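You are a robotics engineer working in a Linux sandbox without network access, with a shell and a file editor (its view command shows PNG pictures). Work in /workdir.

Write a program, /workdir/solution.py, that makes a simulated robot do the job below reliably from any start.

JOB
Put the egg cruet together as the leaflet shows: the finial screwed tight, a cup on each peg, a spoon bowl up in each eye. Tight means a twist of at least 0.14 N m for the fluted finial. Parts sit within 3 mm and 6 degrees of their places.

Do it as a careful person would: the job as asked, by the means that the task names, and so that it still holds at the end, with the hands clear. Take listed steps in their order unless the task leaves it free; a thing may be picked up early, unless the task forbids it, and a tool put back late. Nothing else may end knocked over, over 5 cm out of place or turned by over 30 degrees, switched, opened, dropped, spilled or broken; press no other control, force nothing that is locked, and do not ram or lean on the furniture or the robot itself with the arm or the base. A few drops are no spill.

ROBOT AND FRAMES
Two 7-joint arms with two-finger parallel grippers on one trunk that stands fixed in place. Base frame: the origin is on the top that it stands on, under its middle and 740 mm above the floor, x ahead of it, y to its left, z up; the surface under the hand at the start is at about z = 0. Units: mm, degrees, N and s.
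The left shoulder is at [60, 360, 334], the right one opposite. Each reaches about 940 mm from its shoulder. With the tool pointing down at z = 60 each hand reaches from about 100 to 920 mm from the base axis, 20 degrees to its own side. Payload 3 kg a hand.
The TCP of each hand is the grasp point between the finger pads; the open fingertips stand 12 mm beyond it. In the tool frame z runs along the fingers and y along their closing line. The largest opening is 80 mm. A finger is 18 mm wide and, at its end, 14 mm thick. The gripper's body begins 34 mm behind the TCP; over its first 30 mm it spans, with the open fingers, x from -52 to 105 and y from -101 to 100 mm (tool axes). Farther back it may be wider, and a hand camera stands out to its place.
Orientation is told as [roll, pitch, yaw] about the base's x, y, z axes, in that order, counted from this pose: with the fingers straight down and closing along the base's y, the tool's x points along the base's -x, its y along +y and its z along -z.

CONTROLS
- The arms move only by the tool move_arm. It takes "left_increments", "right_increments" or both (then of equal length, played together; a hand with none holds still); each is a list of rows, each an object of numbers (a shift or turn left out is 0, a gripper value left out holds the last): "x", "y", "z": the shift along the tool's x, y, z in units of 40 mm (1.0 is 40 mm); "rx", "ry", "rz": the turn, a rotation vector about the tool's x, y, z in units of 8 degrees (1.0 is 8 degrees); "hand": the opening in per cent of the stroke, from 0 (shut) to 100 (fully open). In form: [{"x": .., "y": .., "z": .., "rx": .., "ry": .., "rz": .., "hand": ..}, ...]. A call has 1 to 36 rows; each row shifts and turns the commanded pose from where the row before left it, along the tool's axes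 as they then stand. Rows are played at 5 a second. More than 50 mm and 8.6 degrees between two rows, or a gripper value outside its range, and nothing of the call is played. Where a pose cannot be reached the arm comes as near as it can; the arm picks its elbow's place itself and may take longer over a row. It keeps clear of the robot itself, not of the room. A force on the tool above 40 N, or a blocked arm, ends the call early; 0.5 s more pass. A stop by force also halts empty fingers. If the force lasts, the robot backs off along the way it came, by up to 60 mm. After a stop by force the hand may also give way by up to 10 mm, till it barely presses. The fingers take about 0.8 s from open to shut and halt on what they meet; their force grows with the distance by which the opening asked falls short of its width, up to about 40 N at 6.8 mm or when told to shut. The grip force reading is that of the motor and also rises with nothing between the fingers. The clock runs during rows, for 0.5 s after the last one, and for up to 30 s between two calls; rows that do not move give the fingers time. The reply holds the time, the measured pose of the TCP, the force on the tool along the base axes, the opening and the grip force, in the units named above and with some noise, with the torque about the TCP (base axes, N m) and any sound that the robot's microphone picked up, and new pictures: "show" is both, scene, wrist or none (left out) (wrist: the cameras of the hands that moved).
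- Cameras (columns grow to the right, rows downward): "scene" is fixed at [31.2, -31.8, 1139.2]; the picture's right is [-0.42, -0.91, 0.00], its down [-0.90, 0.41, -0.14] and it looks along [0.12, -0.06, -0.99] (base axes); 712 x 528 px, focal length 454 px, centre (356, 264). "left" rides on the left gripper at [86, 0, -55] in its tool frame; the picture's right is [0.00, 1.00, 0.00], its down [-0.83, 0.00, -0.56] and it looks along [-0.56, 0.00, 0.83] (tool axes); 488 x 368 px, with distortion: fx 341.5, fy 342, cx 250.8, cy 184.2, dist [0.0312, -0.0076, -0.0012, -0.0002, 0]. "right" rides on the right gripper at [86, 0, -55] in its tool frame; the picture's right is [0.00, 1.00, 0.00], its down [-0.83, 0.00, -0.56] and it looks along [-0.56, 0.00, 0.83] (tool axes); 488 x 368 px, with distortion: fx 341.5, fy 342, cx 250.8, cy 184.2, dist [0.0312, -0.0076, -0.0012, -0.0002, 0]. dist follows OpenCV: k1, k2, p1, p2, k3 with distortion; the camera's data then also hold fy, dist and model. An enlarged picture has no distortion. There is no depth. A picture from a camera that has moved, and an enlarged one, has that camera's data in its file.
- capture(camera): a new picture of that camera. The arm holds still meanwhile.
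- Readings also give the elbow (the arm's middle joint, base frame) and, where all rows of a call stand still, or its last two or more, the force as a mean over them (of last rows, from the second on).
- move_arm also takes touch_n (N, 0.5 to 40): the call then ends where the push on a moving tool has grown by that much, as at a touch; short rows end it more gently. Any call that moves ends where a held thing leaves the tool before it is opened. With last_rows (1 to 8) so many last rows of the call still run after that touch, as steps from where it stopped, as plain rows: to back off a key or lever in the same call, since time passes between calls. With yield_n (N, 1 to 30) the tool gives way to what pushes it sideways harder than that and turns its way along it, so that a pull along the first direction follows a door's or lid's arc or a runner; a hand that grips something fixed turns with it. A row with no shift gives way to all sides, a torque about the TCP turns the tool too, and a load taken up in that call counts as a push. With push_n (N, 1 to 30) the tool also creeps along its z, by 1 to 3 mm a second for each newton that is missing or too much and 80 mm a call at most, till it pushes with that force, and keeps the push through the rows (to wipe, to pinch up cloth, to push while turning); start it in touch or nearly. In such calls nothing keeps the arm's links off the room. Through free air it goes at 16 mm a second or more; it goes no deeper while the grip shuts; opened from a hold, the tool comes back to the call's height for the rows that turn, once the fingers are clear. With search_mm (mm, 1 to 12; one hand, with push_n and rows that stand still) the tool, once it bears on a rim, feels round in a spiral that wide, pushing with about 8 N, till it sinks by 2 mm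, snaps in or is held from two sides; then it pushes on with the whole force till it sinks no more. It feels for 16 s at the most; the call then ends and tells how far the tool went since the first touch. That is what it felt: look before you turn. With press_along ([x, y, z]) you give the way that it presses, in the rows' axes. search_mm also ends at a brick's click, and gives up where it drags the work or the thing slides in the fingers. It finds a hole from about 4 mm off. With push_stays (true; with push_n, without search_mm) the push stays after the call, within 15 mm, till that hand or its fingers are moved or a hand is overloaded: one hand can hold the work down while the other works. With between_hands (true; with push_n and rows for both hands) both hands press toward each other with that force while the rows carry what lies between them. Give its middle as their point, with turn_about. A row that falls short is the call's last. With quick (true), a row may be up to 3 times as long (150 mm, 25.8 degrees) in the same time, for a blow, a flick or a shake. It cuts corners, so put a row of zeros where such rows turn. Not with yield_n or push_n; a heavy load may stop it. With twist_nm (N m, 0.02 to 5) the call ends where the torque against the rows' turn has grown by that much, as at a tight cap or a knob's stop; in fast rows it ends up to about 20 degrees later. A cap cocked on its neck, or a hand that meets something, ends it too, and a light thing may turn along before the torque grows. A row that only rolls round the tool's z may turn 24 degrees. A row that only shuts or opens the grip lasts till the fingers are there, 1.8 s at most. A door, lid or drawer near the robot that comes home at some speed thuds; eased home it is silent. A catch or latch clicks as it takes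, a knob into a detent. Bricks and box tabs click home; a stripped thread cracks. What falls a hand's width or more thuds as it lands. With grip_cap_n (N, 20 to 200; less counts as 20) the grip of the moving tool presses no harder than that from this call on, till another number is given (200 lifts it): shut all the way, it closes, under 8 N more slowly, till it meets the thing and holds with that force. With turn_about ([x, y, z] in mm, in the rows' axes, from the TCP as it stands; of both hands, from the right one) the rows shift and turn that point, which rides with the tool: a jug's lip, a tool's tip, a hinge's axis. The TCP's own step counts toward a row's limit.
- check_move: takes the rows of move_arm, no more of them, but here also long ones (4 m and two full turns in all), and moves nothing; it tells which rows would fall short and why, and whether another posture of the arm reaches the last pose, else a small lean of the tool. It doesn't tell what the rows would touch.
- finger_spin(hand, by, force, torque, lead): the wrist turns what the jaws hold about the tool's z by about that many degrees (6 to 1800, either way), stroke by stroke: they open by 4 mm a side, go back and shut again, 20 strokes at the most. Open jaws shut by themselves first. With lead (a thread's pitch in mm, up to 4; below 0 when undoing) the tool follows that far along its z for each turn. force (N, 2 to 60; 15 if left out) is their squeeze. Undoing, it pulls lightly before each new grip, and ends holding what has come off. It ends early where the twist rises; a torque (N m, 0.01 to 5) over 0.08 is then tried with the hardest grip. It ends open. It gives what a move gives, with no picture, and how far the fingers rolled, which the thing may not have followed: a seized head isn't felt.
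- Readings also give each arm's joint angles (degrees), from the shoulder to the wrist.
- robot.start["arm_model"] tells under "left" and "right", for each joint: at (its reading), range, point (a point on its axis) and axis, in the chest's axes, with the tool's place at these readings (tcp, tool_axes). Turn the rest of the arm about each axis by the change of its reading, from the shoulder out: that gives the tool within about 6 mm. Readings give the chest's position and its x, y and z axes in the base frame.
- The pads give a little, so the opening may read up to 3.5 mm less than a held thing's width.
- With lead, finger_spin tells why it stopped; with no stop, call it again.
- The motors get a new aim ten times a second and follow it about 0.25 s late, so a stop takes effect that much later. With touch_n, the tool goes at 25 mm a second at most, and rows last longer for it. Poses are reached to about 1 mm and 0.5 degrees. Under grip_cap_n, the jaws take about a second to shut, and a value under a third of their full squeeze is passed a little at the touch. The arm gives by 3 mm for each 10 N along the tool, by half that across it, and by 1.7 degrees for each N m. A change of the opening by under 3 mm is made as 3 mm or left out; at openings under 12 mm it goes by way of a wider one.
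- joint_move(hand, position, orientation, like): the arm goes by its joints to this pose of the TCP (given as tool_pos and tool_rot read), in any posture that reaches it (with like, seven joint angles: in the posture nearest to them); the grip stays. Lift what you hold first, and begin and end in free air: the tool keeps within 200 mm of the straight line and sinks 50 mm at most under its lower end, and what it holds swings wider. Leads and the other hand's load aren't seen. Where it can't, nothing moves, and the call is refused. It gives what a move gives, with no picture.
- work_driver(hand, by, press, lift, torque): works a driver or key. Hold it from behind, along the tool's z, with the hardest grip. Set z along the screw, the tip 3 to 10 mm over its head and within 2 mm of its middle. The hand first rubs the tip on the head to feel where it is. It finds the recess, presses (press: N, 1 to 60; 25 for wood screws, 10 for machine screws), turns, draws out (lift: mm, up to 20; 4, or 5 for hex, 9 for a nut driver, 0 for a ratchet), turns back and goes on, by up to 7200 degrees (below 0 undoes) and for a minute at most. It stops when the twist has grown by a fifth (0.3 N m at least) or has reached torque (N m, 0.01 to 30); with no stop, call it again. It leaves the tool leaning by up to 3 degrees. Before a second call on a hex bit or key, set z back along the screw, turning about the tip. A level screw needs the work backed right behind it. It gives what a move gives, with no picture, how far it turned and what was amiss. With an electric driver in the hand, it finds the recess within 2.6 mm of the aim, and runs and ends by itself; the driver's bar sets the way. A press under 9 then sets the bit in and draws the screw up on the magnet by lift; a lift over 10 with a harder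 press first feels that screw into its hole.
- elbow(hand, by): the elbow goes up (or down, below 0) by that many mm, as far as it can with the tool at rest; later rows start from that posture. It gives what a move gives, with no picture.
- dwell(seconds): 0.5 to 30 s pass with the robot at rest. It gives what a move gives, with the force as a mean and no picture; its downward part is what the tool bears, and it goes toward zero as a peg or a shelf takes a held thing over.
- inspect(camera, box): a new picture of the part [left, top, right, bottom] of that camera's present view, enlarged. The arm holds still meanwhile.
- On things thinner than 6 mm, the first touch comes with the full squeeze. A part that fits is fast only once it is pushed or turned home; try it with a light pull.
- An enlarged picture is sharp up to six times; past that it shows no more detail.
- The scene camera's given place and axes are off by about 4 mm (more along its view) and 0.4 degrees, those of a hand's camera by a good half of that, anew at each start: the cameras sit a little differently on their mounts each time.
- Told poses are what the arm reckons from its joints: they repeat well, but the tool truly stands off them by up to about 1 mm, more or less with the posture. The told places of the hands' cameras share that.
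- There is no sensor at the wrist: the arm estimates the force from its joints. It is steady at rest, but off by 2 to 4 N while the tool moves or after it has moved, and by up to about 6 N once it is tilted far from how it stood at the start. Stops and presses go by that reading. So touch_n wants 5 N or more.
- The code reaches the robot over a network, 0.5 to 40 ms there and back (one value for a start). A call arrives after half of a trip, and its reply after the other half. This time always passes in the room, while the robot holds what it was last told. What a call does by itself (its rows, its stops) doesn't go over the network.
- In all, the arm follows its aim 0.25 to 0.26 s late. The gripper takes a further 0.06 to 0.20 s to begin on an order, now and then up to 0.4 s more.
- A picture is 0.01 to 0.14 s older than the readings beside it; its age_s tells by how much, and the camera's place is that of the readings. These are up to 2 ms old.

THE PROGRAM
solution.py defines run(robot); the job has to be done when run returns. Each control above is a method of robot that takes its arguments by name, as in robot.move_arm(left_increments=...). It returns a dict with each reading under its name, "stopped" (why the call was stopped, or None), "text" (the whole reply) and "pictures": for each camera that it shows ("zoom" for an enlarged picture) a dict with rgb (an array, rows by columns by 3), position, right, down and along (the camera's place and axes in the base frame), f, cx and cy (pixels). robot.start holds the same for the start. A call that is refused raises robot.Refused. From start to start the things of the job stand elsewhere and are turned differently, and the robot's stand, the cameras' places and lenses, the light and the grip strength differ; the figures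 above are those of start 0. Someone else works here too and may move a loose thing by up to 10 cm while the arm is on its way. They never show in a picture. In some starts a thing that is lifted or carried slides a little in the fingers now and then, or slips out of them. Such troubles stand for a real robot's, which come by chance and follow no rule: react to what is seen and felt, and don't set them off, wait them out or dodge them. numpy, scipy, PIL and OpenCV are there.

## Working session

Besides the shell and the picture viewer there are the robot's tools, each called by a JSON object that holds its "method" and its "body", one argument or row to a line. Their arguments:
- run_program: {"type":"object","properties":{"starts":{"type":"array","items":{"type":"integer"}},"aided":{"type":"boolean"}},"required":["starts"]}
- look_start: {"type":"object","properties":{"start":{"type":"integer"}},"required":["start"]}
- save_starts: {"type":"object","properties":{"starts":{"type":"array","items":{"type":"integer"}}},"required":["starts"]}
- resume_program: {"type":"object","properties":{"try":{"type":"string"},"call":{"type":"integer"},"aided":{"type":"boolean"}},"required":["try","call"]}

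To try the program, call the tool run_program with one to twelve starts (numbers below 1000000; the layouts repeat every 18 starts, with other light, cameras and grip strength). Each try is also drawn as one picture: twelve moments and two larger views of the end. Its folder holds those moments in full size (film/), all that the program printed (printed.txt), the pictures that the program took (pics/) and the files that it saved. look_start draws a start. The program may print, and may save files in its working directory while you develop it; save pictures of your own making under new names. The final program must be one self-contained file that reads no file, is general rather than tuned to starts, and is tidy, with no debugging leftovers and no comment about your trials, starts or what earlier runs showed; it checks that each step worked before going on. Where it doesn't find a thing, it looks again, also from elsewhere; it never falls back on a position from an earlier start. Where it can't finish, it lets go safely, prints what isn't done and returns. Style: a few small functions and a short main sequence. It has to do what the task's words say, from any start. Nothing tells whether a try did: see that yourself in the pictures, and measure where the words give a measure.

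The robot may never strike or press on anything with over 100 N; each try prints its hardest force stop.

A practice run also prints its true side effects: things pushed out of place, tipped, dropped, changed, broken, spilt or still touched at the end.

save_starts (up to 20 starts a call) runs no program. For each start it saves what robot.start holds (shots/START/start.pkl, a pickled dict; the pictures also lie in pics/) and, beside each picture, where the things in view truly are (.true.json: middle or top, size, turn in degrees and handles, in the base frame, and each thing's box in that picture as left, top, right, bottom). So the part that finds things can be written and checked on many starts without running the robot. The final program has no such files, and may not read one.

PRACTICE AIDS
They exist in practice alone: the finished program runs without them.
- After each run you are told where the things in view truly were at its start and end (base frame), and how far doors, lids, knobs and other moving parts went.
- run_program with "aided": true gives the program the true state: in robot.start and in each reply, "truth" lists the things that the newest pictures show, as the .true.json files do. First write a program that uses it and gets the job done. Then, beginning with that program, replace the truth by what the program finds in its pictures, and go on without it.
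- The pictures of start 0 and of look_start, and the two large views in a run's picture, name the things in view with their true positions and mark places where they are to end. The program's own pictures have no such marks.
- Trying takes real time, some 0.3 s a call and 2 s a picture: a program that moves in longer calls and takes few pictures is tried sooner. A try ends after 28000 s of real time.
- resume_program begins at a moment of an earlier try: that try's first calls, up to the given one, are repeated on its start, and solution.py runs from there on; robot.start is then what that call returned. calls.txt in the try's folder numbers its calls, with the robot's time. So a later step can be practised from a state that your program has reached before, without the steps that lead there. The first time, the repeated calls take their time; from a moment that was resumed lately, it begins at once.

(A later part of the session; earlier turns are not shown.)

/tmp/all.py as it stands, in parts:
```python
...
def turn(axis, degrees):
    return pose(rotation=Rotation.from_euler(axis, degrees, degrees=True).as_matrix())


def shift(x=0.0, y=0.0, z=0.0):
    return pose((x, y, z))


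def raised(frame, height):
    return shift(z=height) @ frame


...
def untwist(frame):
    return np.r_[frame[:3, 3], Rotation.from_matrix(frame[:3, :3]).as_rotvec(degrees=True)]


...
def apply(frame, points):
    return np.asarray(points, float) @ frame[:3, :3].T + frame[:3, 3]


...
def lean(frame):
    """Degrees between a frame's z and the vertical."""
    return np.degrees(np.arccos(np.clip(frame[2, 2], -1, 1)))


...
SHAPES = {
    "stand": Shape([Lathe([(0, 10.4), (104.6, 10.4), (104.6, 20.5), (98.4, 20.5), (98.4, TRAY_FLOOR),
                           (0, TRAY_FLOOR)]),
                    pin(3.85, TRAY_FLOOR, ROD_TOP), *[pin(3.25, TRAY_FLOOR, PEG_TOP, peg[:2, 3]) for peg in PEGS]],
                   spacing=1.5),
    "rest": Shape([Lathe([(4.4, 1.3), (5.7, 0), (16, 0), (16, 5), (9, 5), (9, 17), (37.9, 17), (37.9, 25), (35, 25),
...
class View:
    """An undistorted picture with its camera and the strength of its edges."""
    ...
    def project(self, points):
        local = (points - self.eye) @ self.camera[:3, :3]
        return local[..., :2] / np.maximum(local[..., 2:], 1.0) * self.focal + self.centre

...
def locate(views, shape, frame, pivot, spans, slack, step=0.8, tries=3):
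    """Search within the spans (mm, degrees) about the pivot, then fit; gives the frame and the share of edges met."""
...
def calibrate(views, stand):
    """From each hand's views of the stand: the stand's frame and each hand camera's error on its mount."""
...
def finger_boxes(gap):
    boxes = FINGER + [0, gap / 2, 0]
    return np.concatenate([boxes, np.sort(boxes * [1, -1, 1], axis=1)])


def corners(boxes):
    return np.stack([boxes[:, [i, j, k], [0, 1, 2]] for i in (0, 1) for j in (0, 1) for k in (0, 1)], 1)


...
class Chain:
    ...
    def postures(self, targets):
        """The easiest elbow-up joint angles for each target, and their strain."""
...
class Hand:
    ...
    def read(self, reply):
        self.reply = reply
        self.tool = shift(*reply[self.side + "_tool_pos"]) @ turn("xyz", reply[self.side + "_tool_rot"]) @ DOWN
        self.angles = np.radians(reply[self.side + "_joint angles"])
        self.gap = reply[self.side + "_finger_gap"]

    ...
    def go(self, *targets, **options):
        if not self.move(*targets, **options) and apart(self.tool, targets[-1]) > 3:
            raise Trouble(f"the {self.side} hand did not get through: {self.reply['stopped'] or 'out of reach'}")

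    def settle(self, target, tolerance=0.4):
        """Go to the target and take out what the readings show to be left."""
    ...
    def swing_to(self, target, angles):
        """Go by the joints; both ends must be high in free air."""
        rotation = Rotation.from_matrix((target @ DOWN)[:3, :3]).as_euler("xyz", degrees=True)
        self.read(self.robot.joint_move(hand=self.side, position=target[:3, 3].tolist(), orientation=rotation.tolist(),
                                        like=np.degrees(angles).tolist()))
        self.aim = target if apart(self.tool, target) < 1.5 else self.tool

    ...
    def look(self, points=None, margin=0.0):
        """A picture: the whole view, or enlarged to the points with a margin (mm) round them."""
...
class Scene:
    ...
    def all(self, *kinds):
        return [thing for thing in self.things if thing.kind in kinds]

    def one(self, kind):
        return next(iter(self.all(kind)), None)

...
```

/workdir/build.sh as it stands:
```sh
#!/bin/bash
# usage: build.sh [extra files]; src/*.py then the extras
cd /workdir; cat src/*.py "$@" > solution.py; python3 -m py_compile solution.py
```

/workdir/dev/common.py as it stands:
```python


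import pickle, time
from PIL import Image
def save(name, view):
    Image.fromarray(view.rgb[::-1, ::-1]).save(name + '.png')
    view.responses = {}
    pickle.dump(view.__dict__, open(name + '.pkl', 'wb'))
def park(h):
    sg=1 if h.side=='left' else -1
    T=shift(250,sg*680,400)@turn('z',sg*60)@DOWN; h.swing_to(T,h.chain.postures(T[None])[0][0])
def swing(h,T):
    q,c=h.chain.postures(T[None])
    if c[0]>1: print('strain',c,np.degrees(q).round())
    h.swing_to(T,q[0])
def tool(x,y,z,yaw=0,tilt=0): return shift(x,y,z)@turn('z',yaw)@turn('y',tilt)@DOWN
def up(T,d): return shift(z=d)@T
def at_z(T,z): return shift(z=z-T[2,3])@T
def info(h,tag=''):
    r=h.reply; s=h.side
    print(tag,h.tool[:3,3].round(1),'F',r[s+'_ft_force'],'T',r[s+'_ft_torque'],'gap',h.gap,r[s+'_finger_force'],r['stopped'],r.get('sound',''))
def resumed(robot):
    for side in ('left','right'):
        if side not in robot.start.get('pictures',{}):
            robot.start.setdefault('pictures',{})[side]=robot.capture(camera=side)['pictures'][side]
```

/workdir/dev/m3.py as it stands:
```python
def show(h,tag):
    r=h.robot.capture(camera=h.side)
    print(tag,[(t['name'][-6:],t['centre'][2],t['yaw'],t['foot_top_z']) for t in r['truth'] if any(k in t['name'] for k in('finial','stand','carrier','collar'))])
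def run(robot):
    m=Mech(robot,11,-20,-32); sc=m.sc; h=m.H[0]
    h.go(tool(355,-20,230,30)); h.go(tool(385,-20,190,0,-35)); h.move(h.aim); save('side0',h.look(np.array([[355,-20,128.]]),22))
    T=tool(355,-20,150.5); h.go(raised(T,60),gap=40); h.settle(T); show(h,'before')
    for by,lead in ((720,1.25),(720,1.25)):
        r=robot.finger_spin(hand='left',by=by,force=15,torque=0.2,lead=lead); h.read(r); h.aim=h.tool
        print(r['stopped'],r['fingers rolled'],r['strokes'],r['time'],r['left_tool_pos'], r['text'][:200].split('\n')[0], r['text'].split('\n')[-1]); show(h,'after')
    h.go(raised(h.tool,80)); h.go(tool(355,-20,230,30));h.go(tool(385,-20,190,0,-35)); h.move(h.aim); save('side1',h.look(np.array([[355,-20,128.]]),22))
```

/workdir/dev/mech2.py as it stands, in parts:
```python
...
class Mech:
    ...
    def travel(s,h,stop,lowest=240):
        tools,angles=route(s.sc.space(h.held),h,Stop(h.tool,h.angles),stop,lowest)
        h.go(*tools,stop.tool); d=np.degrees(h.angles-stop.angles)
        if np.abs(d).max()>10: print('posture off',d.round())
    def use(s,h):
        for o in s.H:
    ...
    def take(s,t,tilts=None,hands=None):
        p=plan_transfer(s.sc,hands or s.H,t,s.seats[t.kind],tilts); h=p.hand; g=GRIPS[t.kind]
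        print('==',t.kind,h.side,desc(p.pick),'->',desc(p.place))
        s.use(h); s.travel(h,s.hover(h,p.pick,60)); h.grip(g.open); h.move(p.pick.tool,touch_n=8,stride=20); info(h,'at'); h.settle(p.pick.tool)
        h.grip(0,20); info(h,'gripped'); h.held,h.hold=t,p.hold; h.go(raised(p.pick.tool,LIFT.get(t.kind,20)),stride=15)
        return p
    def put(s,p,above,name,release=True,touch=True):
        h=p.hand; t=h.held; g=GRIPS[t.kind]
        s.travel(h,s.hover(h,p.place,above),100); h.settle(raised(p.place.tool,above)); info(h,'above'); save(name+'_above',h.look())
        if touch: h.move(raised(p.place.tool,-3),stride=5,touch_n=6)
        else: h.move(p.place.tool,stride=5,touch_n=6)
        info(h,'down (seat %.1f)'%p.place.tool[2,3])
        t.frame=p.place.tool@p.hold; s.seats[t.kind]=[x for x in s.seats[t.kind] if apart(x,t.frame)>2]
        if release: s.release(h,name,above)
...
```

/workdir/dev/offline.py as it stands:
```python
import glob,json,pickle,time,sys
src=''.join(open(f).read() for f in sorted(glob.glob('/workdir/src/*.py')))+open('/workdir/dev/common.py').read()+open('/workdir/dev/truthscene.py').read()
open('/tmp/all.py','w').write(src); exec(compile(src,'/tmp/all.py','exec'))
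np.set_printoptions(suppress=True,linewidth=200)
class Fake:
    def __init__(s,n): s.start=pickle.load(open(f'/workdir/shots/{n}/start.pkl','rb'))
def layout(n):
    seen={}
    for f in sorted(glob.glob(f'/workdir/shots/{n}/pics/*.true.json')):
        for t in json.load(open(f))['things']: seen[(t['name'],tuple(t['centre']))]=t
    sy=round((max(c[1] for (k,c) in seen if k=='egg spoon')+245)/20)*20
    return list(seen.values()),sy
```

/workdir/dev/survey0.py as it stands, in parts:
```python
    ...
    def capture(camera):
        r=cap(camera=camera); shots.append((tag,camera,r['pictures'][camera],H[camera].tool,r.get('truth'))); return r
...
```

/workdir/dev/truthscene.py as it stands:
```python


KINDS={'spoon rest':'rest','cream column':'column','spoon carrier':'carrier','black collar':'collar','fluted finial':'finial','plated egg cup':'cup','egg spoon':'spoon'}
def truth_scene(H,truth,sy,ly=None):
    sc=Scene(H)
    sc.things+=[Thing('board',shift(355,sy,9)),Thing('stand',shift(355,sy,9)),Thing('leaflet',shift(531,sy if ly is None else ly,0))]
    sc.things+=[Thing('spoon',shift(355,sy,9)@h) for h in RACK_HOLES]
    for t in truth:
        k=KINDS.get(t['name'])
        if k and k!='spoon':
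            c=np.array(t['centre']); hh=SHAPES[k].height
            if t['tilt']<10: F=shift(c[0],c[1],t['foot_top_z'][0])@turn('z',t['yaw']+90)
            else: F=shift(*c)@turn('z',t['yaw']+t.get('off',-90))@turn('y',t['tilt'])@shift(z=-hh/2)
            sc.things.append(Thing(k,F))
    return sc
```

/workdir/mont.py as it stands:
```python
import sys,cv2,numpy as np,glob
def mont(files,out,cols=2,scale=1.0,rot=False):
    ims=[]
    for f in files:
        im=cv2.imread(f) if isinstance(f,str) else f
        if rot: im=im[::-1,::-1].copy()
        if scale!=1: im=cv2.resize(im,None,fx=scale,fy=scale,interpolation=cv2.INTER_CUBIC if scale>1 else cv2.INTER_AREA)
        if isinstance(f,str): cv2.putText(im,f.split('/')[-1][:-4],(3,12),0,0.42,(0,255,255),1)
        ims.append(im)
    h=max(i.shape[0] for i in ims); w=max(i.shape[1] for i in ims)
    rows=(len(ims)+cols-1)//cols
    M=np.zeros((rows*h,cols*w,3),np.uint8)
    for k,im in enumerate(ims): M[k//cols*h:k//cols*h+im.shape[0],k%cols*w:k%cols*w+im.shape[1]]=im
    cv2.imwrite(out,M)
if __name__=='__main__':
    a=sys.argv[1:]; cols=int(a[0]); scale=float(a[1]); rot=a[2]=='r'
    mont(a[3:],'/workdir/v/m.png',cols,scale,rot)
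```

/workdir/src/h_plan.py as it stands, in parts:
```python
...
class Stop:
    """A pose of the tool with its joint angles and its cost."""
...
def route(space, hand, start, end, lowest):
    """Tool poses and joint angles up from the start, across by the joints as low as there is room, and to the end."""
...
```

{"method": "resume_program", "body": {
  "try": "012_start11",
  "call": 118,
  "aided": true
}}

```text
start 11: the program crashed; ended at 341 s after 2 calls; force stops 0; side effects: none; picture: runs/013_start11/film.png
truly, at the start (base frame, mm): spoon rest middle [450.0, 140.0, 24.0], turned -90.0 degrees; cream column middle [327.0, 188.0, 29.0], turned -159.0 degrees; spoon carrier middle [450.0, -180.0, 17.0], turned -90.0 degrees; black collar middle [268.0, 375.0, 16.0], turned -136.0 degrees; plated egg cup middle [219.0, 159.0, 36.0], turned 39.0 degrees; plated egg cup middle [136.0, 104.0, 27.0], turned 3.0 degrees; plated egg cup middle [357.0, 295.0, 36.0], turned -148.0 degrees; plated egg cup middle [549.0, 306.0, 19.0], turned 91.0 degrees; egg spoon middle [314.0, -266.0, 65.0], turned -90.0 degrees; plated egg cup middle [440.0, 235.0, 36.0], turned -90.0 degrees; plated egg cup middle [459.0, 336.0, 36.0], turned 172.0 degrees; fluted finial middle [355.0, -180.0, 29.0], turned -90.0 degrees; cruet leaflet middle [627.0, -32.0, 133.0], turned -89.0 degrees; cruet stand middle [355.0, -20.0, 73.0], turned -90.0 degrees; cruet board middle [355.0, -20.0, 22.0], turned -90.0 degrees
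truly, at the end (base frame, mm): spoon rest middle [355.0, -21.0, 40.0], turned -120.0 degrees; cream column middle [355.0, -20.0, 75.0], turned 150.0 degrees; spoon carrier middle [355.0, -20.0, 103.0], turned 150.0 degrees; black collar middle [355.0, -20.0, 118.0], turned 16.0 degrees; plated egg cup middle [219.0, 159.0, 36.0], turned 39.0 degrees; plated egg cup middle [136.0, 104.0, 27.0], turned 3.0 degrees; plated egg cup middle [357.0, 295.0, 36.0], turned -149.0 degrees; plated egg cup middle [549.0, 306.0, 19.0], turned 91.0 degrees; egg spoon middle [314.0, -266.0, 65.0], turned -90.0 degrees; plated egg cup middle [440.0, 235.0, 36.0], turned -90.0 degrees; plated egg cup middle [459.0, 336.0, 36.0], turned 172.0 degrees; fluted finial middle [355.0, -20.0, 147.0], turned 95.0 degrees; cruet stand middle [355.0, -20.0, 73.0], turned -90.0 degrees; cruet board middle [355.0, -20.0, 22.0], turned -90.0 degrees; cruet leaflet middle [627.0, -32.0, 133.0], turned -89.0 degrees
Traceback (most recent call last):
  File "solution.py", line 862, in run
    h.go(tool(355,-20,230,30)); h.go(tool(385,-20,190,0,-35)); h.move(h.aim); save('side0',h.look(np.array([[355,-20,128.]]),22))
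    ~~~~^^^^^^^^^^^^^^^^^^^^^^
  File "solution.py", line 553, in go
    raise Trouble(f"the {self.side} hand did not get through: {self.reply['stopped'] or 'out of reach'}")
<run_path>.Trouble: the left hand did not get through: out of reach
```

```bash
cd /workdir && cat >> dev/mech2.py <<'EOF'
def goto(m,h,T,lowest=240):
    q,c=h.chain.postures(T[None]); m.travel(h,Stop(T,q[0]),lowest)
EOF
python3 - <<'EOF'
s=open('dev/m3.py').read()
s=s.replace("h.go(tool(355,-20,230,30)); h.go(tool(385,-20,190,0,-35))","goto(m,h,tool(385,-20,190,0,-35))").replace("h.go(tool(355,-20,230,30));h.go(tool(385,-20,190,0,-35))","goto(m,h,tool(385,-20,190,0,-35))")
s=s.replace("h=m.H[0]\n","h=m.H[0]; print(np.degrees(h.angles).round())\n    for k in('rest','column','carrier','collar','finial'): sc.one(k).frame=m.seats[k][0]\n")
open('dev/m3.py','w').write(s)
EOF
./build.sh dev/common.py dev/truthscene.py dev/lay.py dev/mech2.py dev/m3.py
```

```text
(no output)
```

{"method": "resume_program", "body": {
  "try": "012_start11",
  "call": 118,
  "aided": true
}}

```text
start 11: the program ran to its end; ended at 417 s after 19 calls; force stops 0; side effects: none; picture: runs/014_start11/film.png
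truly, at the start (base frame, mm): spoon rest middle [450.0, 140.0, 24.0], turned -90.0 degrees; cream column middle [327.0, 188.0, 29.0], turned -159.0 degrees; spoon carrier middle [450.0, -180.0, 17.0], turned -90.0 degrees; black collar middle [268.0, 375.0, 16.0], turned -136.0 degrees; plated egg cup middle [219.0, 159.0, 36.0], turned 39.0 degrees; plated egg cup middle [136.0, 104.0, 27.0], turned 3.0 degrees; plated egg cup middle [357.0, 295.0, 36.0], turned -148.0 degrees; plated egg cup middle [549.0, 306.0, 19.0], turned 91.0 degrees; egg spoon middle [314.0, -266.0, 65.0], turned -90.0 degrees; plated egg cup middle [440.0, 235.0, 36.0], turned -90.0 degrees; plated egg cup middle [459.0, 336.0, 36.0], turned 172.0 degrees; fluted finial middle [355.0, -180.0, 29.0], turned -90.0 degrees; cruet leaflet middle [627.0, -32.0, 133.0], turned -89.0 degrees; cruet stand middle [355.0, -20.0, 73.0], turned -90.0 degrees; cruet board middle [355.0, -20.0, 22.0], turned -90.0 degrees
truly, at the end (base frame, mm): spoon rest middle [355.0, -21.0, 40.0], turned -120.0 degrees; cream column middle [355.0, -20.0, 75.0], turned 149.0 degrees; spoon carrier middle [355.0, -20.0, 103.0], turned 150.0 degrees; black collar middle [355.0, -20.0, 118.0], turned 16.0 degrees; plated egg cup middle [219.0, 159.0, 36.0], turned 39.0 degrees; plated egg cup middle [136.0, 104.0, 27.0], turned 3.0 degrees; plated egg cup middle [357.0, 295.0, 36.0], turned -149.0 degrees; egg spoon middle [314.0, -266.0, 65.0], turned -90.0 degrees; fluted finial middle [355.0, -20.0, 146.0], turned 16.0 degrees; cruet stand middle [355.0, -20.0, 73.0], turned -90.0 degrees; cruet board middle [355.0, -20.0, 22.0], turned -90.0 degrees; cruet leaflet middle [627.0, -32.0, 133.0], turned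 -89.0 degrees
[ -40.   20.   92.  138.  -28.   47. -208.]
posture off [-65.   3.  65.  -1.  -3.   4.   1.]
before [('arrier', 103.0, 150.0, [95.0, 111.0]), ('collar', 118.0, 16.0, [111.0, 125.0]), ('finial', 147.0, 95.0, [127.0, 167.0]), (' stand', 73.0, -90.0, [9.0, 137.0])]
the twist at the wrist rose to the torque asked for 421.0 4 388.9 [355.2, -19.8, 149.6] time: 388.9 stopped: the twist at the wrist rose to the torque asked for
after [('arrier', 103.0, 150.0, [95.0, 111.0]), ('collar', 118.0, 16.0, [111.0, 125.0]), ('finial', 146.0, 20.0, [126.0, 166.0]), (' stand', 73.0, -90.0, [9.0, 137.0])]
the twist at the wrist rose to the torque asked for 2.0 2 401.3 [355.2, -19.8, 149.4] time: 401.3 stopped: the twist at the wrist rose to the torque asked for
after [('arrier', 103.0, 150.0, [95.0, 111.0]), ('collar', 118.0, 16.0, [111.0, 125.0]), ('finial', 146.0, 16.0, [126.0, 166.0]), (' stand', 73.0, -90.0, [9.0, 137.0])]
posture off [-98. -14.  97.   2.  14. -10.  -8.]
```

```bash
cd /workdir
tail -2 runs/014_start11/calls.txt; cat > dev/m3.py <<'EOF'
def show(h,tag):
    r=h.robot.capture(camera=h.side)
    print(tag,[(t['name'][-6:],t['centre'][2],t['yaw']) for t in r['truth'] if any(k in t['name'] for k in('finial','stand','carrier','collar'))])
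def run(robot):
    m=Mech(robot,11,-20,-32); sc=m.sc; h=m.H[0]
    for k in('rest','column','carrier','collar','finial'): sc.one(k).frame=m.seats[k][0]
    T=tool(355,-20,149.5); goto(m,h,raised(T,90)); h.swing_to(h.aim,h.chain.postures(h.aim[None])[0][0]); h.go(raised(T,60),gap=40); h.settle(T); show(h,'before')
    for tq in (0.2,0.25,0.3,0.4,0.5,0.7,1.0):
        r=robot.finger_spin(hand='left',by=60,force=15,torque=tq,lead=1.25); h.read(r); h.aim=h.tool
        print(tq,r['stopped'],r['fingers rolled'],r['strokes'],[k for k in r if 'sound' in k or 'hear' in k]); show(h,'after')
EOF
./build.sh dev/common.py dev/truthscene.py dev/lay.py dev/mech2.py dev/m3.py
```

```text
136 417.3 s move_arm
137 417.3 s inspect
```

{"method": "resume_program", "body": {
  "try": "014_start11",
  "call": 137,
  "aided": true
}}

```text
start 11: the program ran to its end; ended at 507 s after 21 calls; force stops 0; side effects: none; picture: runs/015_start11/film.png
truly, at the start (base frame, mm): spoon rest middle [450.0, 140.0, 24.0], turned -90.0 degrees; cream column middle [327.0, 188.0, 29.0], turned -159.0 degrees; spoon carrier middle [450.0, -180.0, 17.0], turned -90.0 degrees; black collar middle [268.0, 375.0, 16.0], turned -136.0 degrees; plated egg cup middle [219.0, 159.0, 36.0], turned 39.0 degrees; plated egg cup middle [136.0, 104.0, 27.0], turned 3.0 degrees; plated egg cup middle [357.0, 295.0, 36.0], turned -148.0 degrees; plated egg cup middle [549.0, 306.0, 19.0], turned 91.0 degrees; egg spoon middle [314.0, -266.0, 65.0], turned -90.0 degrees; plated egg cup middle [440.0, 235.0, 36.0], turned -90.0 degrees; plated egg cup middle [459.0, 336.0, 36.0], turned 172.0 degrees; fluted finial middle [355.0, -180.0, 29.0], turned -90.0 degrees; cruet leaflet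 middle [627.0, -32.0, 133.0], turned -89.0 degrees; cruet stand middle [355.0, -20.0, 73.0], turned -90.0 degrees; cruet board middle [355.0, -20.0, 22.0], turned -90.0 degrees
truly, at the end (base frame, mm): spoon rest middle [355.0, -21.0, 40.0], turned -120.0 degrees; cream column middle [354.0, -20.0, 75.0], turned 149.0 degrees; spoon carrier middle [355.0, -20.0, 103.0], turned 149.0 degrees; black collar middle [355.0, -20.0, 118.0], turned 15.0 degrees; plated egg cup middle [219.0, 159.0, 36.0], turned 39.0 degrees; plated egg cup middle [136.0, 104.0, 27.0], turned 3.0 degrees; plated egg cup middle [357.0, 295.0, 36.0], turned -149.0 degrees; plated egg cup middle [549.0, 306.0, 19.0], turned 91.0 degrees; egg spoon middle [314.0, -266.0, 65.0], turned -90.0 degrees; plated egg cup middle [440.0, 235.0, 36.0], turned -90.0 degrees; plated egg cup middle [459.0, 336.0, 36.0], turned 172.0 degrees; fluted finial middle [355.0, -20.0, 146.0], turned 15.0 degrees; cruet stand middle [355.0, -20.0, 73.0], turned -90.0 degrees; cruet board middle [355.0, -20.0, 22.0], turned -90.0 degrees; cruet leaflet middle [627.0, -32.0, 133.0], turned -89.0 degrees
posture off [-49.  -2.  49.  -0.   6.   0.  -4.]
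before [('arrier', 103.0, 150.0), ('collar', 118.0, 16.0), ('finial', 146.0, 16.0), (' stand', 73.0, -90.0)]
0.2 the twist at the wrist rose to the torque asked for 2.0 2 []
after [('arrier', 103.0, 150.0), ('collar', 118.0, 16.0), ('finial', 146.0, 15.0), (' stand', 73.0, -90.0)]
0.25 the twist at the wrist rose to the torque asked for 1.0 2 []
after [('arrier', 103.0, 150.0), ('collar', 118.0, 16.0), ('finial', 146.0, 15.0), (' stand', 73.0, -90.0)]
0.3 the twist at the wrist rose to the torque asked for 48.0 2 []
after [('arrier', 103.0, 150.0), ('collar', 118.0, 16.0), ('finial', 146.0, 15.0), (' stand', 73.0, -90.0)]
0.4 None 60.0 1 []
after [('arrier', 103.0, 150.0), ('collar', 118.0, 16.0), ('finial', 146.0, 15.0), (' stand', 73.0, -90.0)]
0.5 None 60.0 1 []
after [('arrier', 103.0, 149.0), ('collar', 118.0, 16.0), ('finial', 146.0, 15.0), (' stand', 73.0, -90.0)]
0.7 None 60.0 1 []
after [('arrier', 103.0, 149.0), ('collar', 118.0, 16.0), ('finial', 146.0, 15.0), (' stand', 73.0, -90.0)]
1.0 None 60.0 2 []
after [('arrier', 103.0, 149.0), ('collar', 118.0, 15.0), ('finial', 146.0, 15.0), (' stand', 73.0, -90.0)]
```

```bash
cd /workdir
python3 - <<'EOF'
s=open('dev/mech2.py').read()
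s=s.replace("""        h.go(*tools,stop.tool); d=np.degrees(h.angles-stop.angles)
        if np.abs(d).max()>10: print('posture off',d.round())
""","""        h.go(*tools,rest=0); d=np.degrees(h.angles-angles[-1])
        if np.abs(d).max()>20 and not h.held: h.swing_to(tools[-1],angles[-1])
        h.go(stop.tool)
""")
open('dev/mech2.py','w').write(s)
s=open('dev/common.py').read()
s=s.replace("r['stopped'],r.get('sound',''))","(r['stopped'] or '')[:60],r.get('sound',''))")
open('dev/common.py','w').write(s)
EOF
cat > dev/m3.py <<'EOF'
def show(h,tag,kind):
    r=h.robot.capture(camera=h.side)
    print(tag,[(t['centre'],t['yaw'],t['tilt']) for t in r['truth'] if kind in t['name'] and np.hypot(t['centre'][0]-355,t['centre'][1]+20)<100])
def run(robot):
    m=Mech(robot,11,-20,-32); sc=m.sc; L,R=m.H
    for k in('rest','column','carrier','collar','finial'): sc.one(k).frame=m.seats[k][0]
    cups=[c for c in sc.all('cup') if lean(c.frame)<30]
    for i,(c,tilts) in enumerate(((cups[3],(0,)),(cups[0],(45,38,30)))):
        p=m.take(c,tilts); m.put(p,24,'cup%d'%i); show(p.hand,'cup','cup')
    for i,(c,tilts) in enumerate(zip(sc.all('spoon'),((0,),(-15,-30),(45,38)))):
        p=m.take(c,tilts,[L]); save('spoon%d_held'%i,L.look()); m.put(p,54,'spoon%d'%i,touch=False); c.frame=raised(c.frame,-20); show(p.hand,'spoon','egg spoon')
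EOF
./build.sh dev/common.py dev/truthscene.py dev/lay.py dev/mech2.py dev/m3.py
```

```text
(no output)
```

{"method": "resume_program", "body": {
  "try": "014_start11",
  "call": 137,
  "aided": true
}}

```text
start 11: the program ran to its end; ended at 637 s after 114 calls; force stops 0; side effects: none; picture: runs/016_start11/film.png
truly, at the start (base frame, mm): spoon rest middle [450.0, 140.0, 24.0], turned -90.0 degrees; cream column middle [327.0, 188.0, 29.0], turned -159.0 degrees; spoon carrier middle [450.0, -180.0, 17.0], turned -90.0 degrees; black collar middle [268.0, 375.0, 16.0], turned -136.0 degrees; plated egg cup middle [219.0, 159.0, 36.0], turned 39.0 degrees; plated egg cup middle [136.0, 104.0, 27.0], turned 3.0 degrees; plated egg cup middle [357.0, 295.0, 36.0], turned -148.0 degrees; plated egg cup middle [549.0, 306.0, 19.0], turned 91.0 degrees; egg spoon middle [314.0, -266.0, 65.0], turned -90.0 degrees; plated egg cup middle [440.0, 235.0, 36.0], turned -90.0 degrees; plated egg cup middle [459.0, 336.0, 36.0], turned 172.0 degrees; fluted finial middle [355.0, -180.0, 29.0], turned -90.0 degrees; cruet leaflet middle [627.0, -32.0, 133.0], turned -89.0 degrees; cruet stand middle [355.0, -20.0, 73.0], turned -90.0 degrees; cruet board middle [355.0, -20.0, 22.0], turned -90.0 degrees
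truly, at the end (base frame, mm): spoon rest middle [355.0, -21.0, 40.0], turned -120.0 degrees; cream column middle [355.0, -20.0, 75.0], turned 150.0 degrees; spoon carrier middle [355.0, -19.0, 103.0], turned 151.0 degrees; black collar middle [355.0, -20.0, 118.0], turned 17.0 degrees; plated egg cup middle [420.0, 18.0, 52.0], turned 44.0 degrees; egg spoon middle [254.0, -265.0, 65.0], turned -90.0 degrees; plated egg cup middle [136.0, 104.0, 27.0], turned 3.0 degrees; egg spoon middle [254.0, -315.0, 65.0], turned -90.0 degrees; plated egg cup middle [357.0, 295.0, 36.0], turned -149.0 degrees; plated egg cup middle [549.0, 306.0, 19.0], turned 91.0 degrees; egg spoon middle [325.0, -20.0, 101.0], turned -90.0 degrees; plated egg cup middle [421.0, -57.0, 52.0], turned 46.0 degrees; egg spoon middle [369.0, 7.0, 101.0], turned 150.0 degrees; plated egg cup middle [459.0, 336.0, 36.0], turned 172.0 degrees; egg spoon middle [339.0, 6.0, 101.0], turned -150.0 degrees; fluted finial middle [355.0, -20.0, 146.0], turned 16.0 degrees
p 51.1 0.0  
cup [([421.0, -57.0, 52.0], 46.0, 0)]
== cup right [221. 160.  60.] yaw 38 tilt 44 c 0.15 -> [421.  19.  77.] yaw 45 tilt 45 c 0.00
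at [220.9 160.3  60.2] F [-0.8, -5.1, -2.7] T [0.26, 0.13, -0.04] gap 59.1 0.0  
gripped [220.9 160.2  60.2] F [-0.6, -5.1, -2.5] T [0.24, 0.1, -0.04] gap 41.6 16.9  
above [421.3  19.  100.7] F [1.4, -3.7, -3.7] T [0.06, 0.34, 0.0] gap 41.6 17.0  
down (seat 76.6) [421.5  19.1  76.3] F [-0.5, -3.4, -1.7] T [0.12, 0.19, 0.21] gap 41.6 16.9 stopped in row 7 (right hand): the force on the tool changed 
open [421.5  19.1  76.2] F [-0.6, -3.4, -2.4] T [0.14, 0.2, 0.21] gap 51.7 0.0  
cup [([420.0, 18.0, 52.0], 44.0, 0), ([421.0, -57.0, 52.0], 46.0, 0)]
== spoon left [ 314. -265.  114.] yaw -90 tilt 0 c 0.02 -> [325. -20. 170.] yaw -90 tilt 0 c 2.03
at [ 314.2 -265.2  114.2] F [-1.8, 0.3, 2.8] T [-0.04, -0.31, 0.08] gap 23.0 0.0  
gripped [ 314.7 -264.8  114.5] F [0.1, 1.4, 2.5] T [-0.17, -0.57, 0.03] gap 3.4 23.2  
above [325.3 -20.  224.8] F [-1.0, -0.8, 1.3] T [0.08, -0.2, 0.05] gap 3.2 20.3  
down (seat 170.5) [325.3 -20.2 170.8] F [0.5, 0.4, 1.1] T [-0.03, -0.01, 0.15] gap 3.2 21.0  
open [325.3 -20.2 170.8] F [0.6, 0.4, 1.2] T [-0.03, 0.0, 0.16] gap 10.3 0.0  
spoon [([325.0, -21.0, 101.0], -90.0, 2)]
== spoon left [ 314. -314.  114.] yaw -90 tilt -15 c 0.05 -> [371.   5. 170.] yaw 149 tilt -15 c 2.17
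at [ 313.7 -314.1  115.1] F [-0.5, 0.5, 3.7] T [0.01, -0.19, 0.04] gap 23.0 0.1  
gripped [ 314.6 -313.9  114.4] F [3.1, 0.3, 1.8] T [-0.08, -0.33, 0.0] gap 3.4 22.1  
above [370.6   5.1 224.2] F [-1.5, 0.4, 1.9] T [-0.21, -0.29, 0.21] gap 3.2 21.6  
down (seat 170.4) [371.1   4.6 170.7] F [0.6, -0.3, 0.8] T [-0.09, -0.08, 0.13] gap 3.2 21.4  
open [371.1   4.6 170.7] F [0.5, -0.2, 1.1] T [-0.11, -0.08, 0.13] gap 10.3 0.0  
spoon [([325.0, -18.0, 101.0], -90.0, 4), ([370.0, 6.0, 101.0], 150.0, 2)]
== spoon left [ 314. -363.  113.] yaw 89 tilt 45 c 1.34 -> [342.   7. 170.] yaw 29 tilt 45 c 3.11
at [ 314.8 -363.5  113. ] F [0.7, 2.8, 3.3] T [0.1, 0.06, -0.02] gap 23.4 0.0  
gripped [ 314.7 -362.1  113.7] F [4.1, 0.7, 2.5] T [0.13, -0.13, -0.16] gap 3.4 22.5  
above [341.3   6.8 223.6] F [-0.6, 0.0, 2.1] T [0.0, -0.24, 0.15] gap 3.2 21.5  
down (seat 169.6) [341.2   7.1 168.9] F [-1.0, 0.2, 2.3] T [0.07, -0.33, 0.27] gap 3.2 21.6  
open [341.4   7.5 169.3] F [-1.7, 1.0, 3.4] T [0.04, -0.32, 0.16] gap 10.1 0.0  
spoon [([325.0, -20.0, 101.0], -90.0, 2), ([369.0, 7.0, 101.0], 150.0, 3), ([339.0, 6.0, 101.0], -150.0, 2)]
```

```bash
cd /workdir/runs/016_start11; python3 ../../mont.py 3 1 n cup0_above.png cup1_above.png spoon0_held.png spoon0_above.png spoon1_above.png spoon2_held.png spoon2_above.png spoon2_after.png ../014_start11/side1.png
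```

```text
(no output)
```

View /workdir/v/m.png

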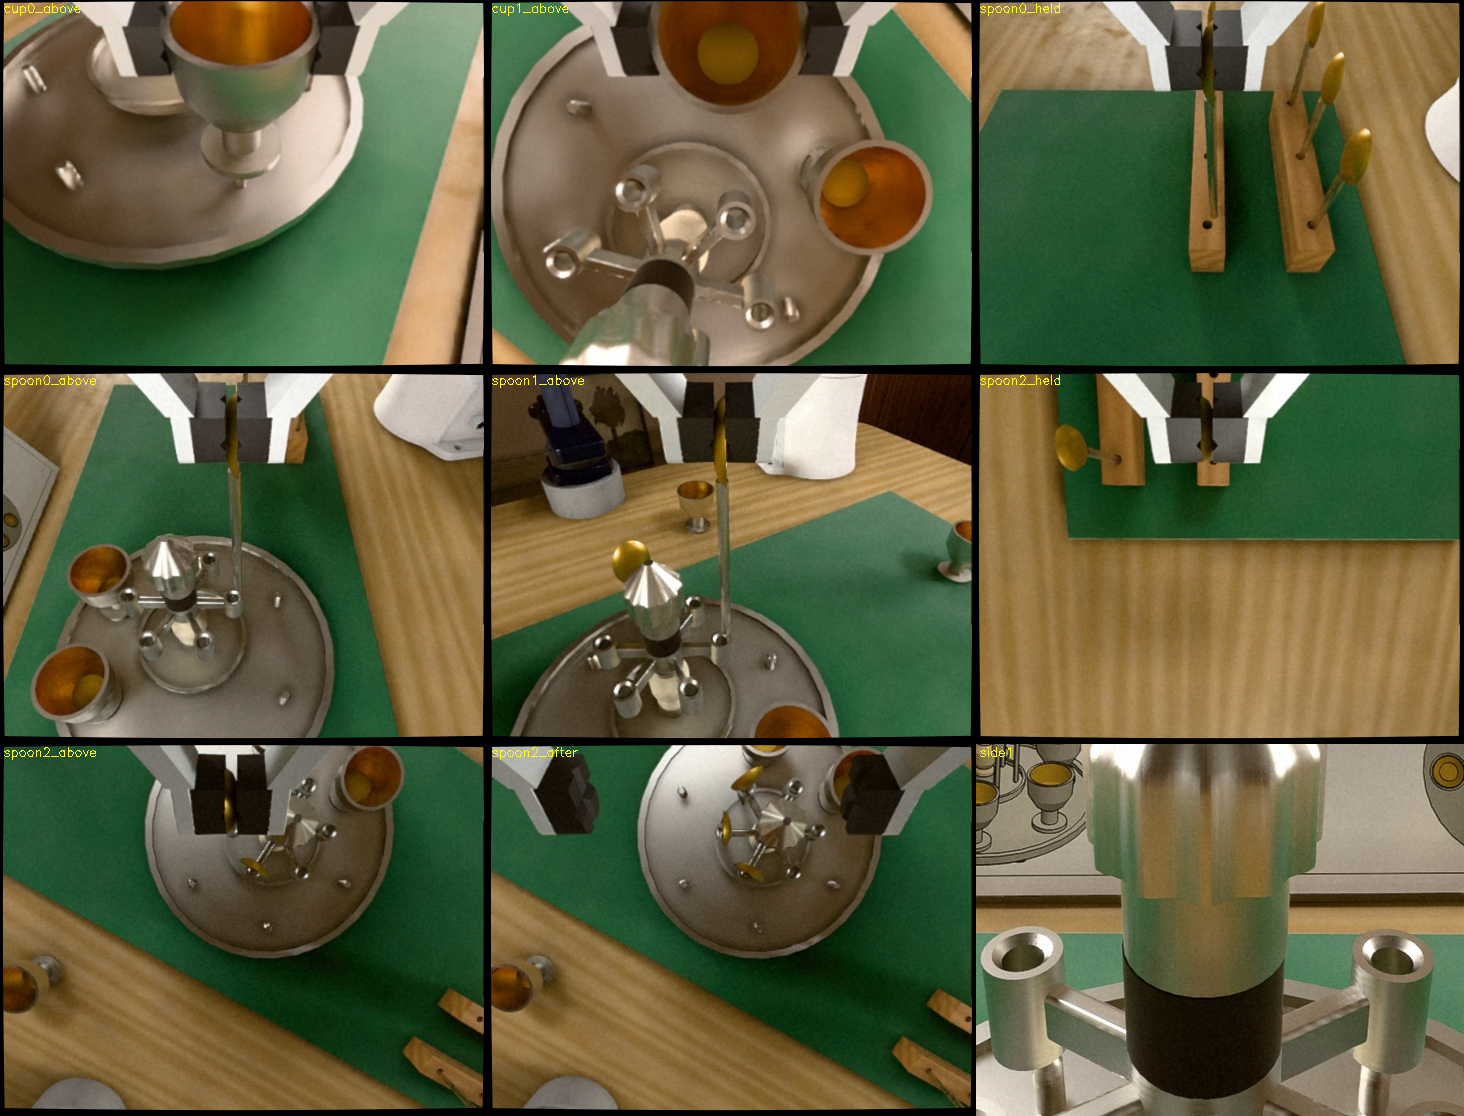

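```bash
cd /workdir && cat > /tmp/t4.py <<'EOF'
exec(open('/workdir/dev/offline.py').read())
for run in ('007_start0','007_start15'):
    D=pickle.load(open(f'/workdir/runs/{run}/survey.pkl','rb'))
    V=[(tag,cam,View(p)) for tag,cam,p,T,tr in D['shots']]
    t=time.time(); S=shift(355,0,9); S,sh=locate([V[0][2]],SHAPES['stand'],S,S,(150,200,0,0,0,0),(50,50,0,0,0,30),3.0,8); print(untwist(S).round(1),sh,time.time()-t)
    views={s:[v for tag,cam,v in V if tag=='cal' and cam==s] for s in('left','right')}
    for s in views:
        for v in views[s]:
            F,sh=locate([v], SHAPES["stand"], S, S, (8, 8, 6, 0, 0, 2), (9, 9, 9, 0.5, 0.5, 9), 1.0); print(s,untwist(F).round(2),round(sh,2))
    t=time.time(); S2,err=calibrate(views,S); print(untwist(S2).round(2),{k:untwist(e).round(2) for k,e in err.items()},time.time()-t)
    Image.fromarray(np.vstack([np.hstack([v.rgb[::-1,::-1] for tag,cam,v in V[i:i+3]]) for i in (0,3,6,9,12)])).save('/workdir/v/m.png')
EOF
python3 /tmp/t4.py
```

```text
[ 360.  -118.4    9.    -0.    -0.     0.4] 0.5113100336345037 1.500312328338623
left [ 354.39 -117.92   12.39   -0.22   -0.5     0.02] 0.69
left [ 355.12 -121.33   12.51    0.27    0.3     0.27] 0.69
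left [ 357.9  -120.05   12.57    0.03    0.27   -0.12] 0.73
right [ 356.88 -122.5    19.05   -0.34   -0.17    0.04] 0.7
right [ 351.67 -121.33   18.91    0.14   -0.05    0.4 ] 0.7
right [ 353.27 -116.22   18.68    1.34    1.36    0.54] 0.58
[ 355.54 -119.75    9.      0.      0.      0.2 ] {'left': array([ 1.17, -4.07,  2.5 , -0.25,  0.02, -0.13]), 'right': array([-0.94, -2.63,  9.99, -0.28, -0.18,  0.05])} 4.899477958679199
[355.5  76.8   9.   -0.   -0.    0.2] 0.36115294493450206 1.743779182434082
left [355.01  79.83   8.01  -0.47  -0.39  -0.36] 0.71
left [355.46  79.04   8.34   0.37   0.15   0.25] 0.72
left [355.93  79.55   8.45  -0.12   0.38  -0.13] 0.67
right [353.11  78.53  11.23  -0.47   0.05  -0.13] 0.75
right [353.5   81.21  11.09   0.02   0.05  -0.04] 0.74
right [356.12  80.18  11.07  -0.23  -0.24  -0.08] 0.77
[354.95  79.84   9.    -0.    -0.    -0.09] {'left': array([ 1.13, -1.62, -1.02, -0.26, -0.14, -0.1 ]), 'right': array([-0.7 , -1.35,  1.55,  0.1 , -0.11, -0.01])} 4.828789234161377
```

View /workdir/v/m.png

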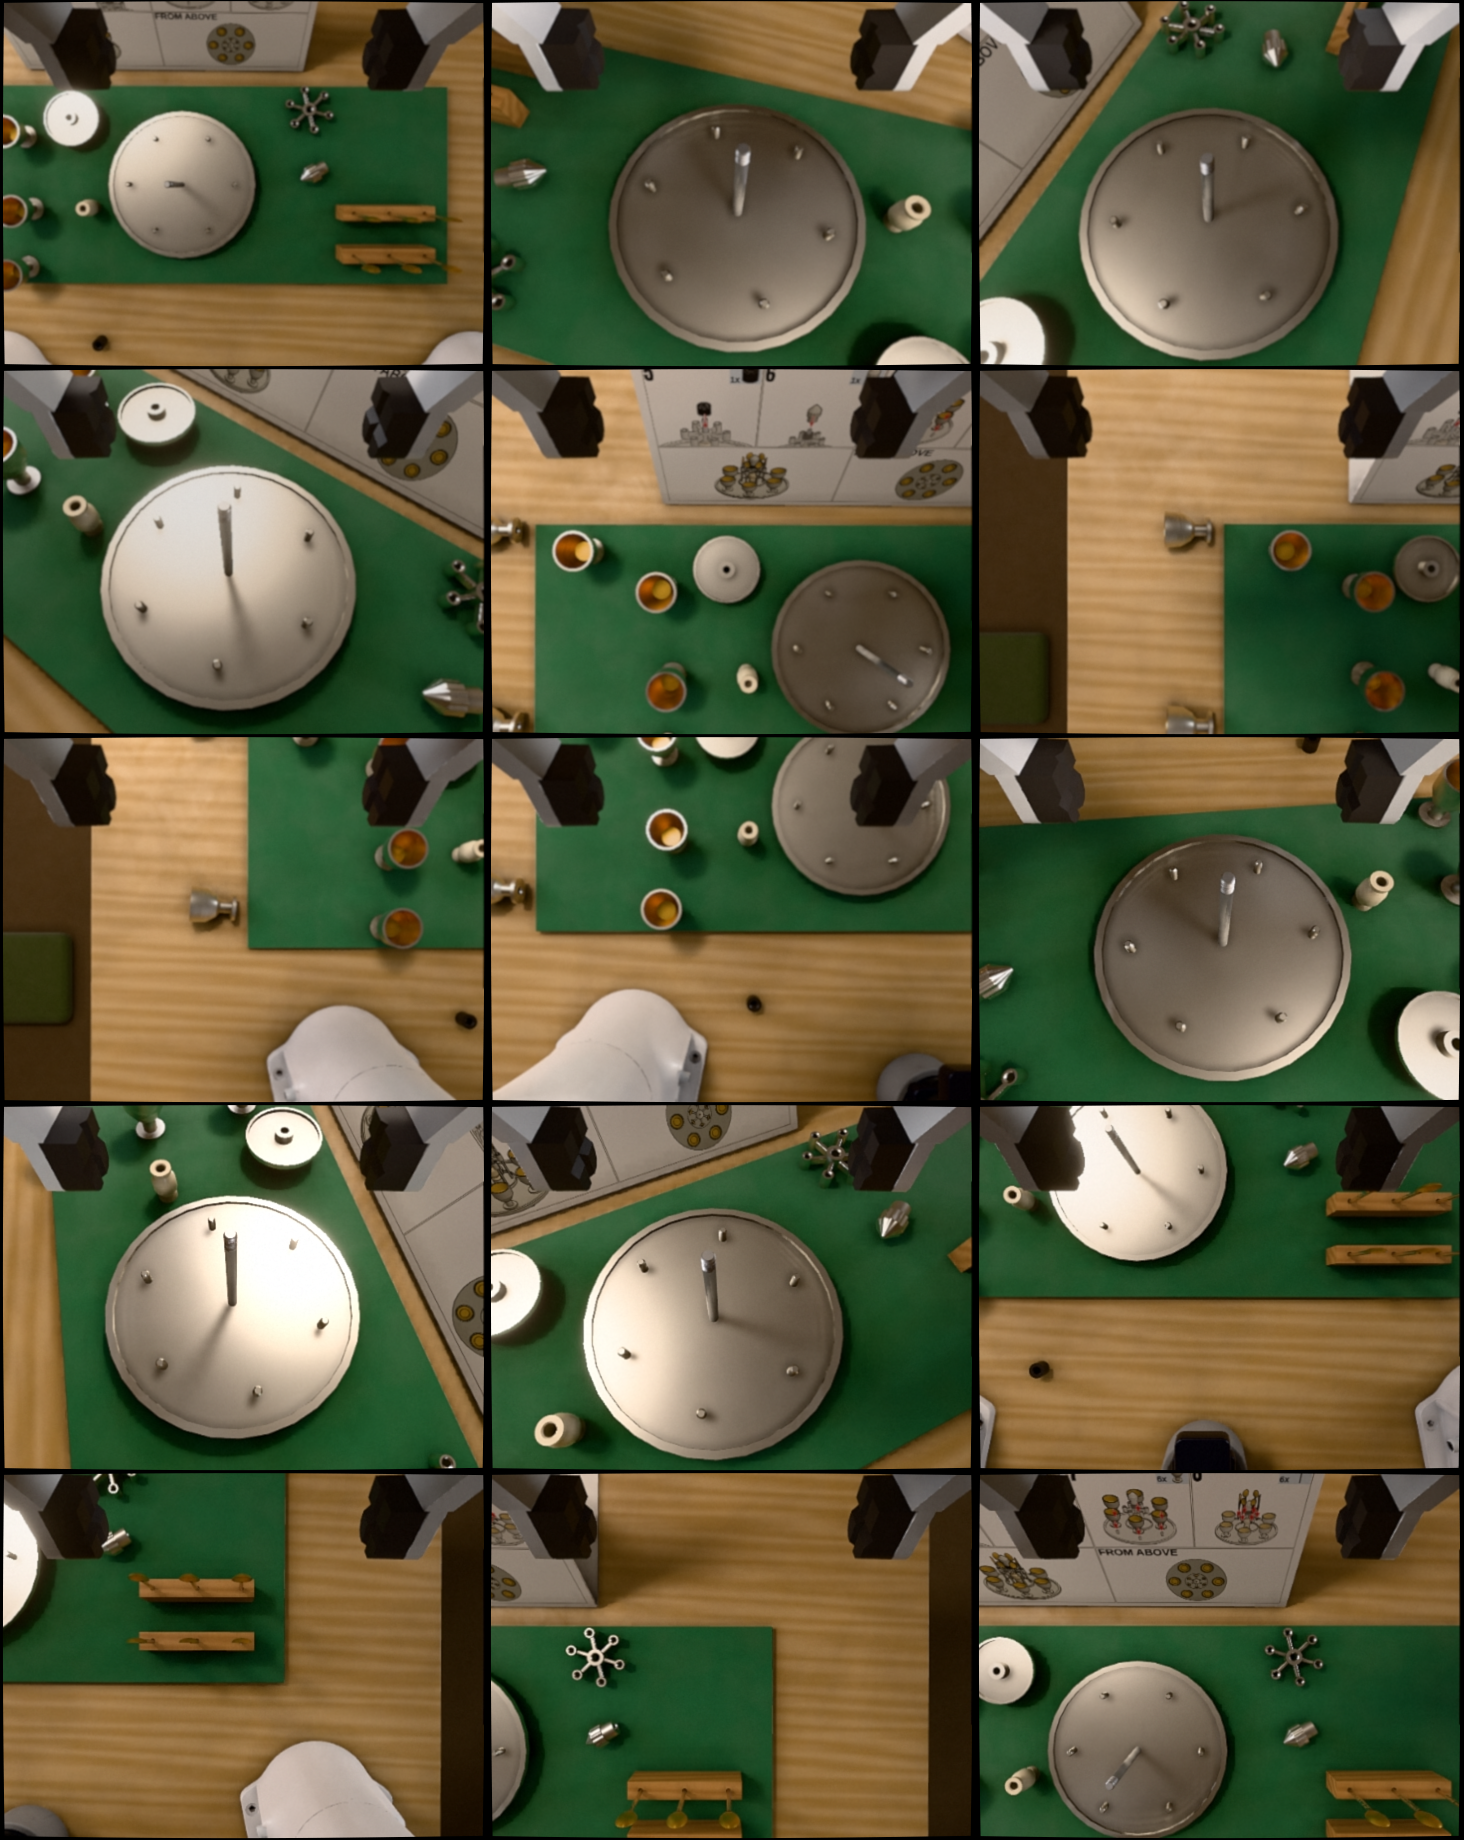

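```bash
cd /workdir && cat > /tmp/t5.py <<'EOF'
exec(open('/workdir/dev/offline.py').read())
rows=[]
for run in ('007_start0','007_start15'):
    D=pickle.load(open(f'/workdir/runs/{run}/survey.pkl','rb'))
    for side in('left','right'):
        V=[View(p) for tag,cam,p,T,tr in D['shots'] if cam==side]
        P=[(p,T) for tag,cam,p,T,tr in D['shots'] if cam==side][1]
        print({k:v for k,v in P[0].items() if k!='rgb'})
        v=View(P[0]); im=cv2.resize(v.rgb,None,fx=3,fy=3,interpolation=cv2.INTER_CUBIC)
        for b in corners(finger_boxes(80)):
            for q in v.project(apply(P[1],b)): cv2.circle(im,tuple(((q+.5)*3-.5).round().astype(int)),3,(255,0,0),-1)
        rows.append(im[::-1,::-1][:330])
Image.fromarray(np.vstack(rows)).save('/workdir/v/m.png')
EOF
python3 /tmp/t5.py
```

```text
{'position': array([ 447.3, -113.6,  296. ]), 'right': array([ 0.0401, -0.9992,  0.0014]), 'down': array([-0.9261, -0.0366,  0.3755]), 'along': array([-0.3752, -0.0164, -0.9269]), 'f': 341.5, 'cx': 250.8, 'cy': 184.2, 'fy': 342.0, 'dist': array([ 0.0312, -0.0076, -0.0012, -0.0002,  0.    ]), 'model': 'radial', 'age_s': 0.047}
{'position': array([ 313.6, -192.6,  296.7]), 'right': array([-0.8569,  0.5156, -0.0038]), 'down': array([0.4758, 0.7935, 0.3795]), 'along': array([ 0.1986,  0.3234, -0.9251]), 'f': 341.5, 'cx': 250.8, 'cy': 184.2, 'fy': 342.0, 'dist': array([ 0.0312, -0.0076, -0.0012, -0.0002,  0.    ]), 'model': 'radial', 'age_s': 0.04}
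{'position': array([440.9,  94.9, 295.3]), 'right': array([ 0.2711, -0.9626,  0.0034]), 'down': array([-0.89  , -0.2493,  0.3819]), 'along': array([-0.3668, -0.1066, -0.9242]), 'f': 341.5, 'cx': 250.8, 'cy': 184.2, 'fy': 342.0, 'dist': array([ 0.0312, -0.0076, -0.0012, -0.0002,  0.    ]), 'model': 'radial', 'age_s': 0.052}
{'position': array([332.8, -13.4, 297. ]), 'right': array([-0.9678,  0.2519, -0.0003]), 'down': array([0.2331, 0.8963, 0.3774]), 'along': array([ 0.0953,  0.3651, -0.9261]), 'f': 341.5, 'cx': 250.8, 'cy': 184.2, 'fy': 342.0, 'dist': array([ 0.0312, -0.0076, -0.0012, -0.0002,  0.    ]), 'model': 'radial', 'age_s': 0.039}
```

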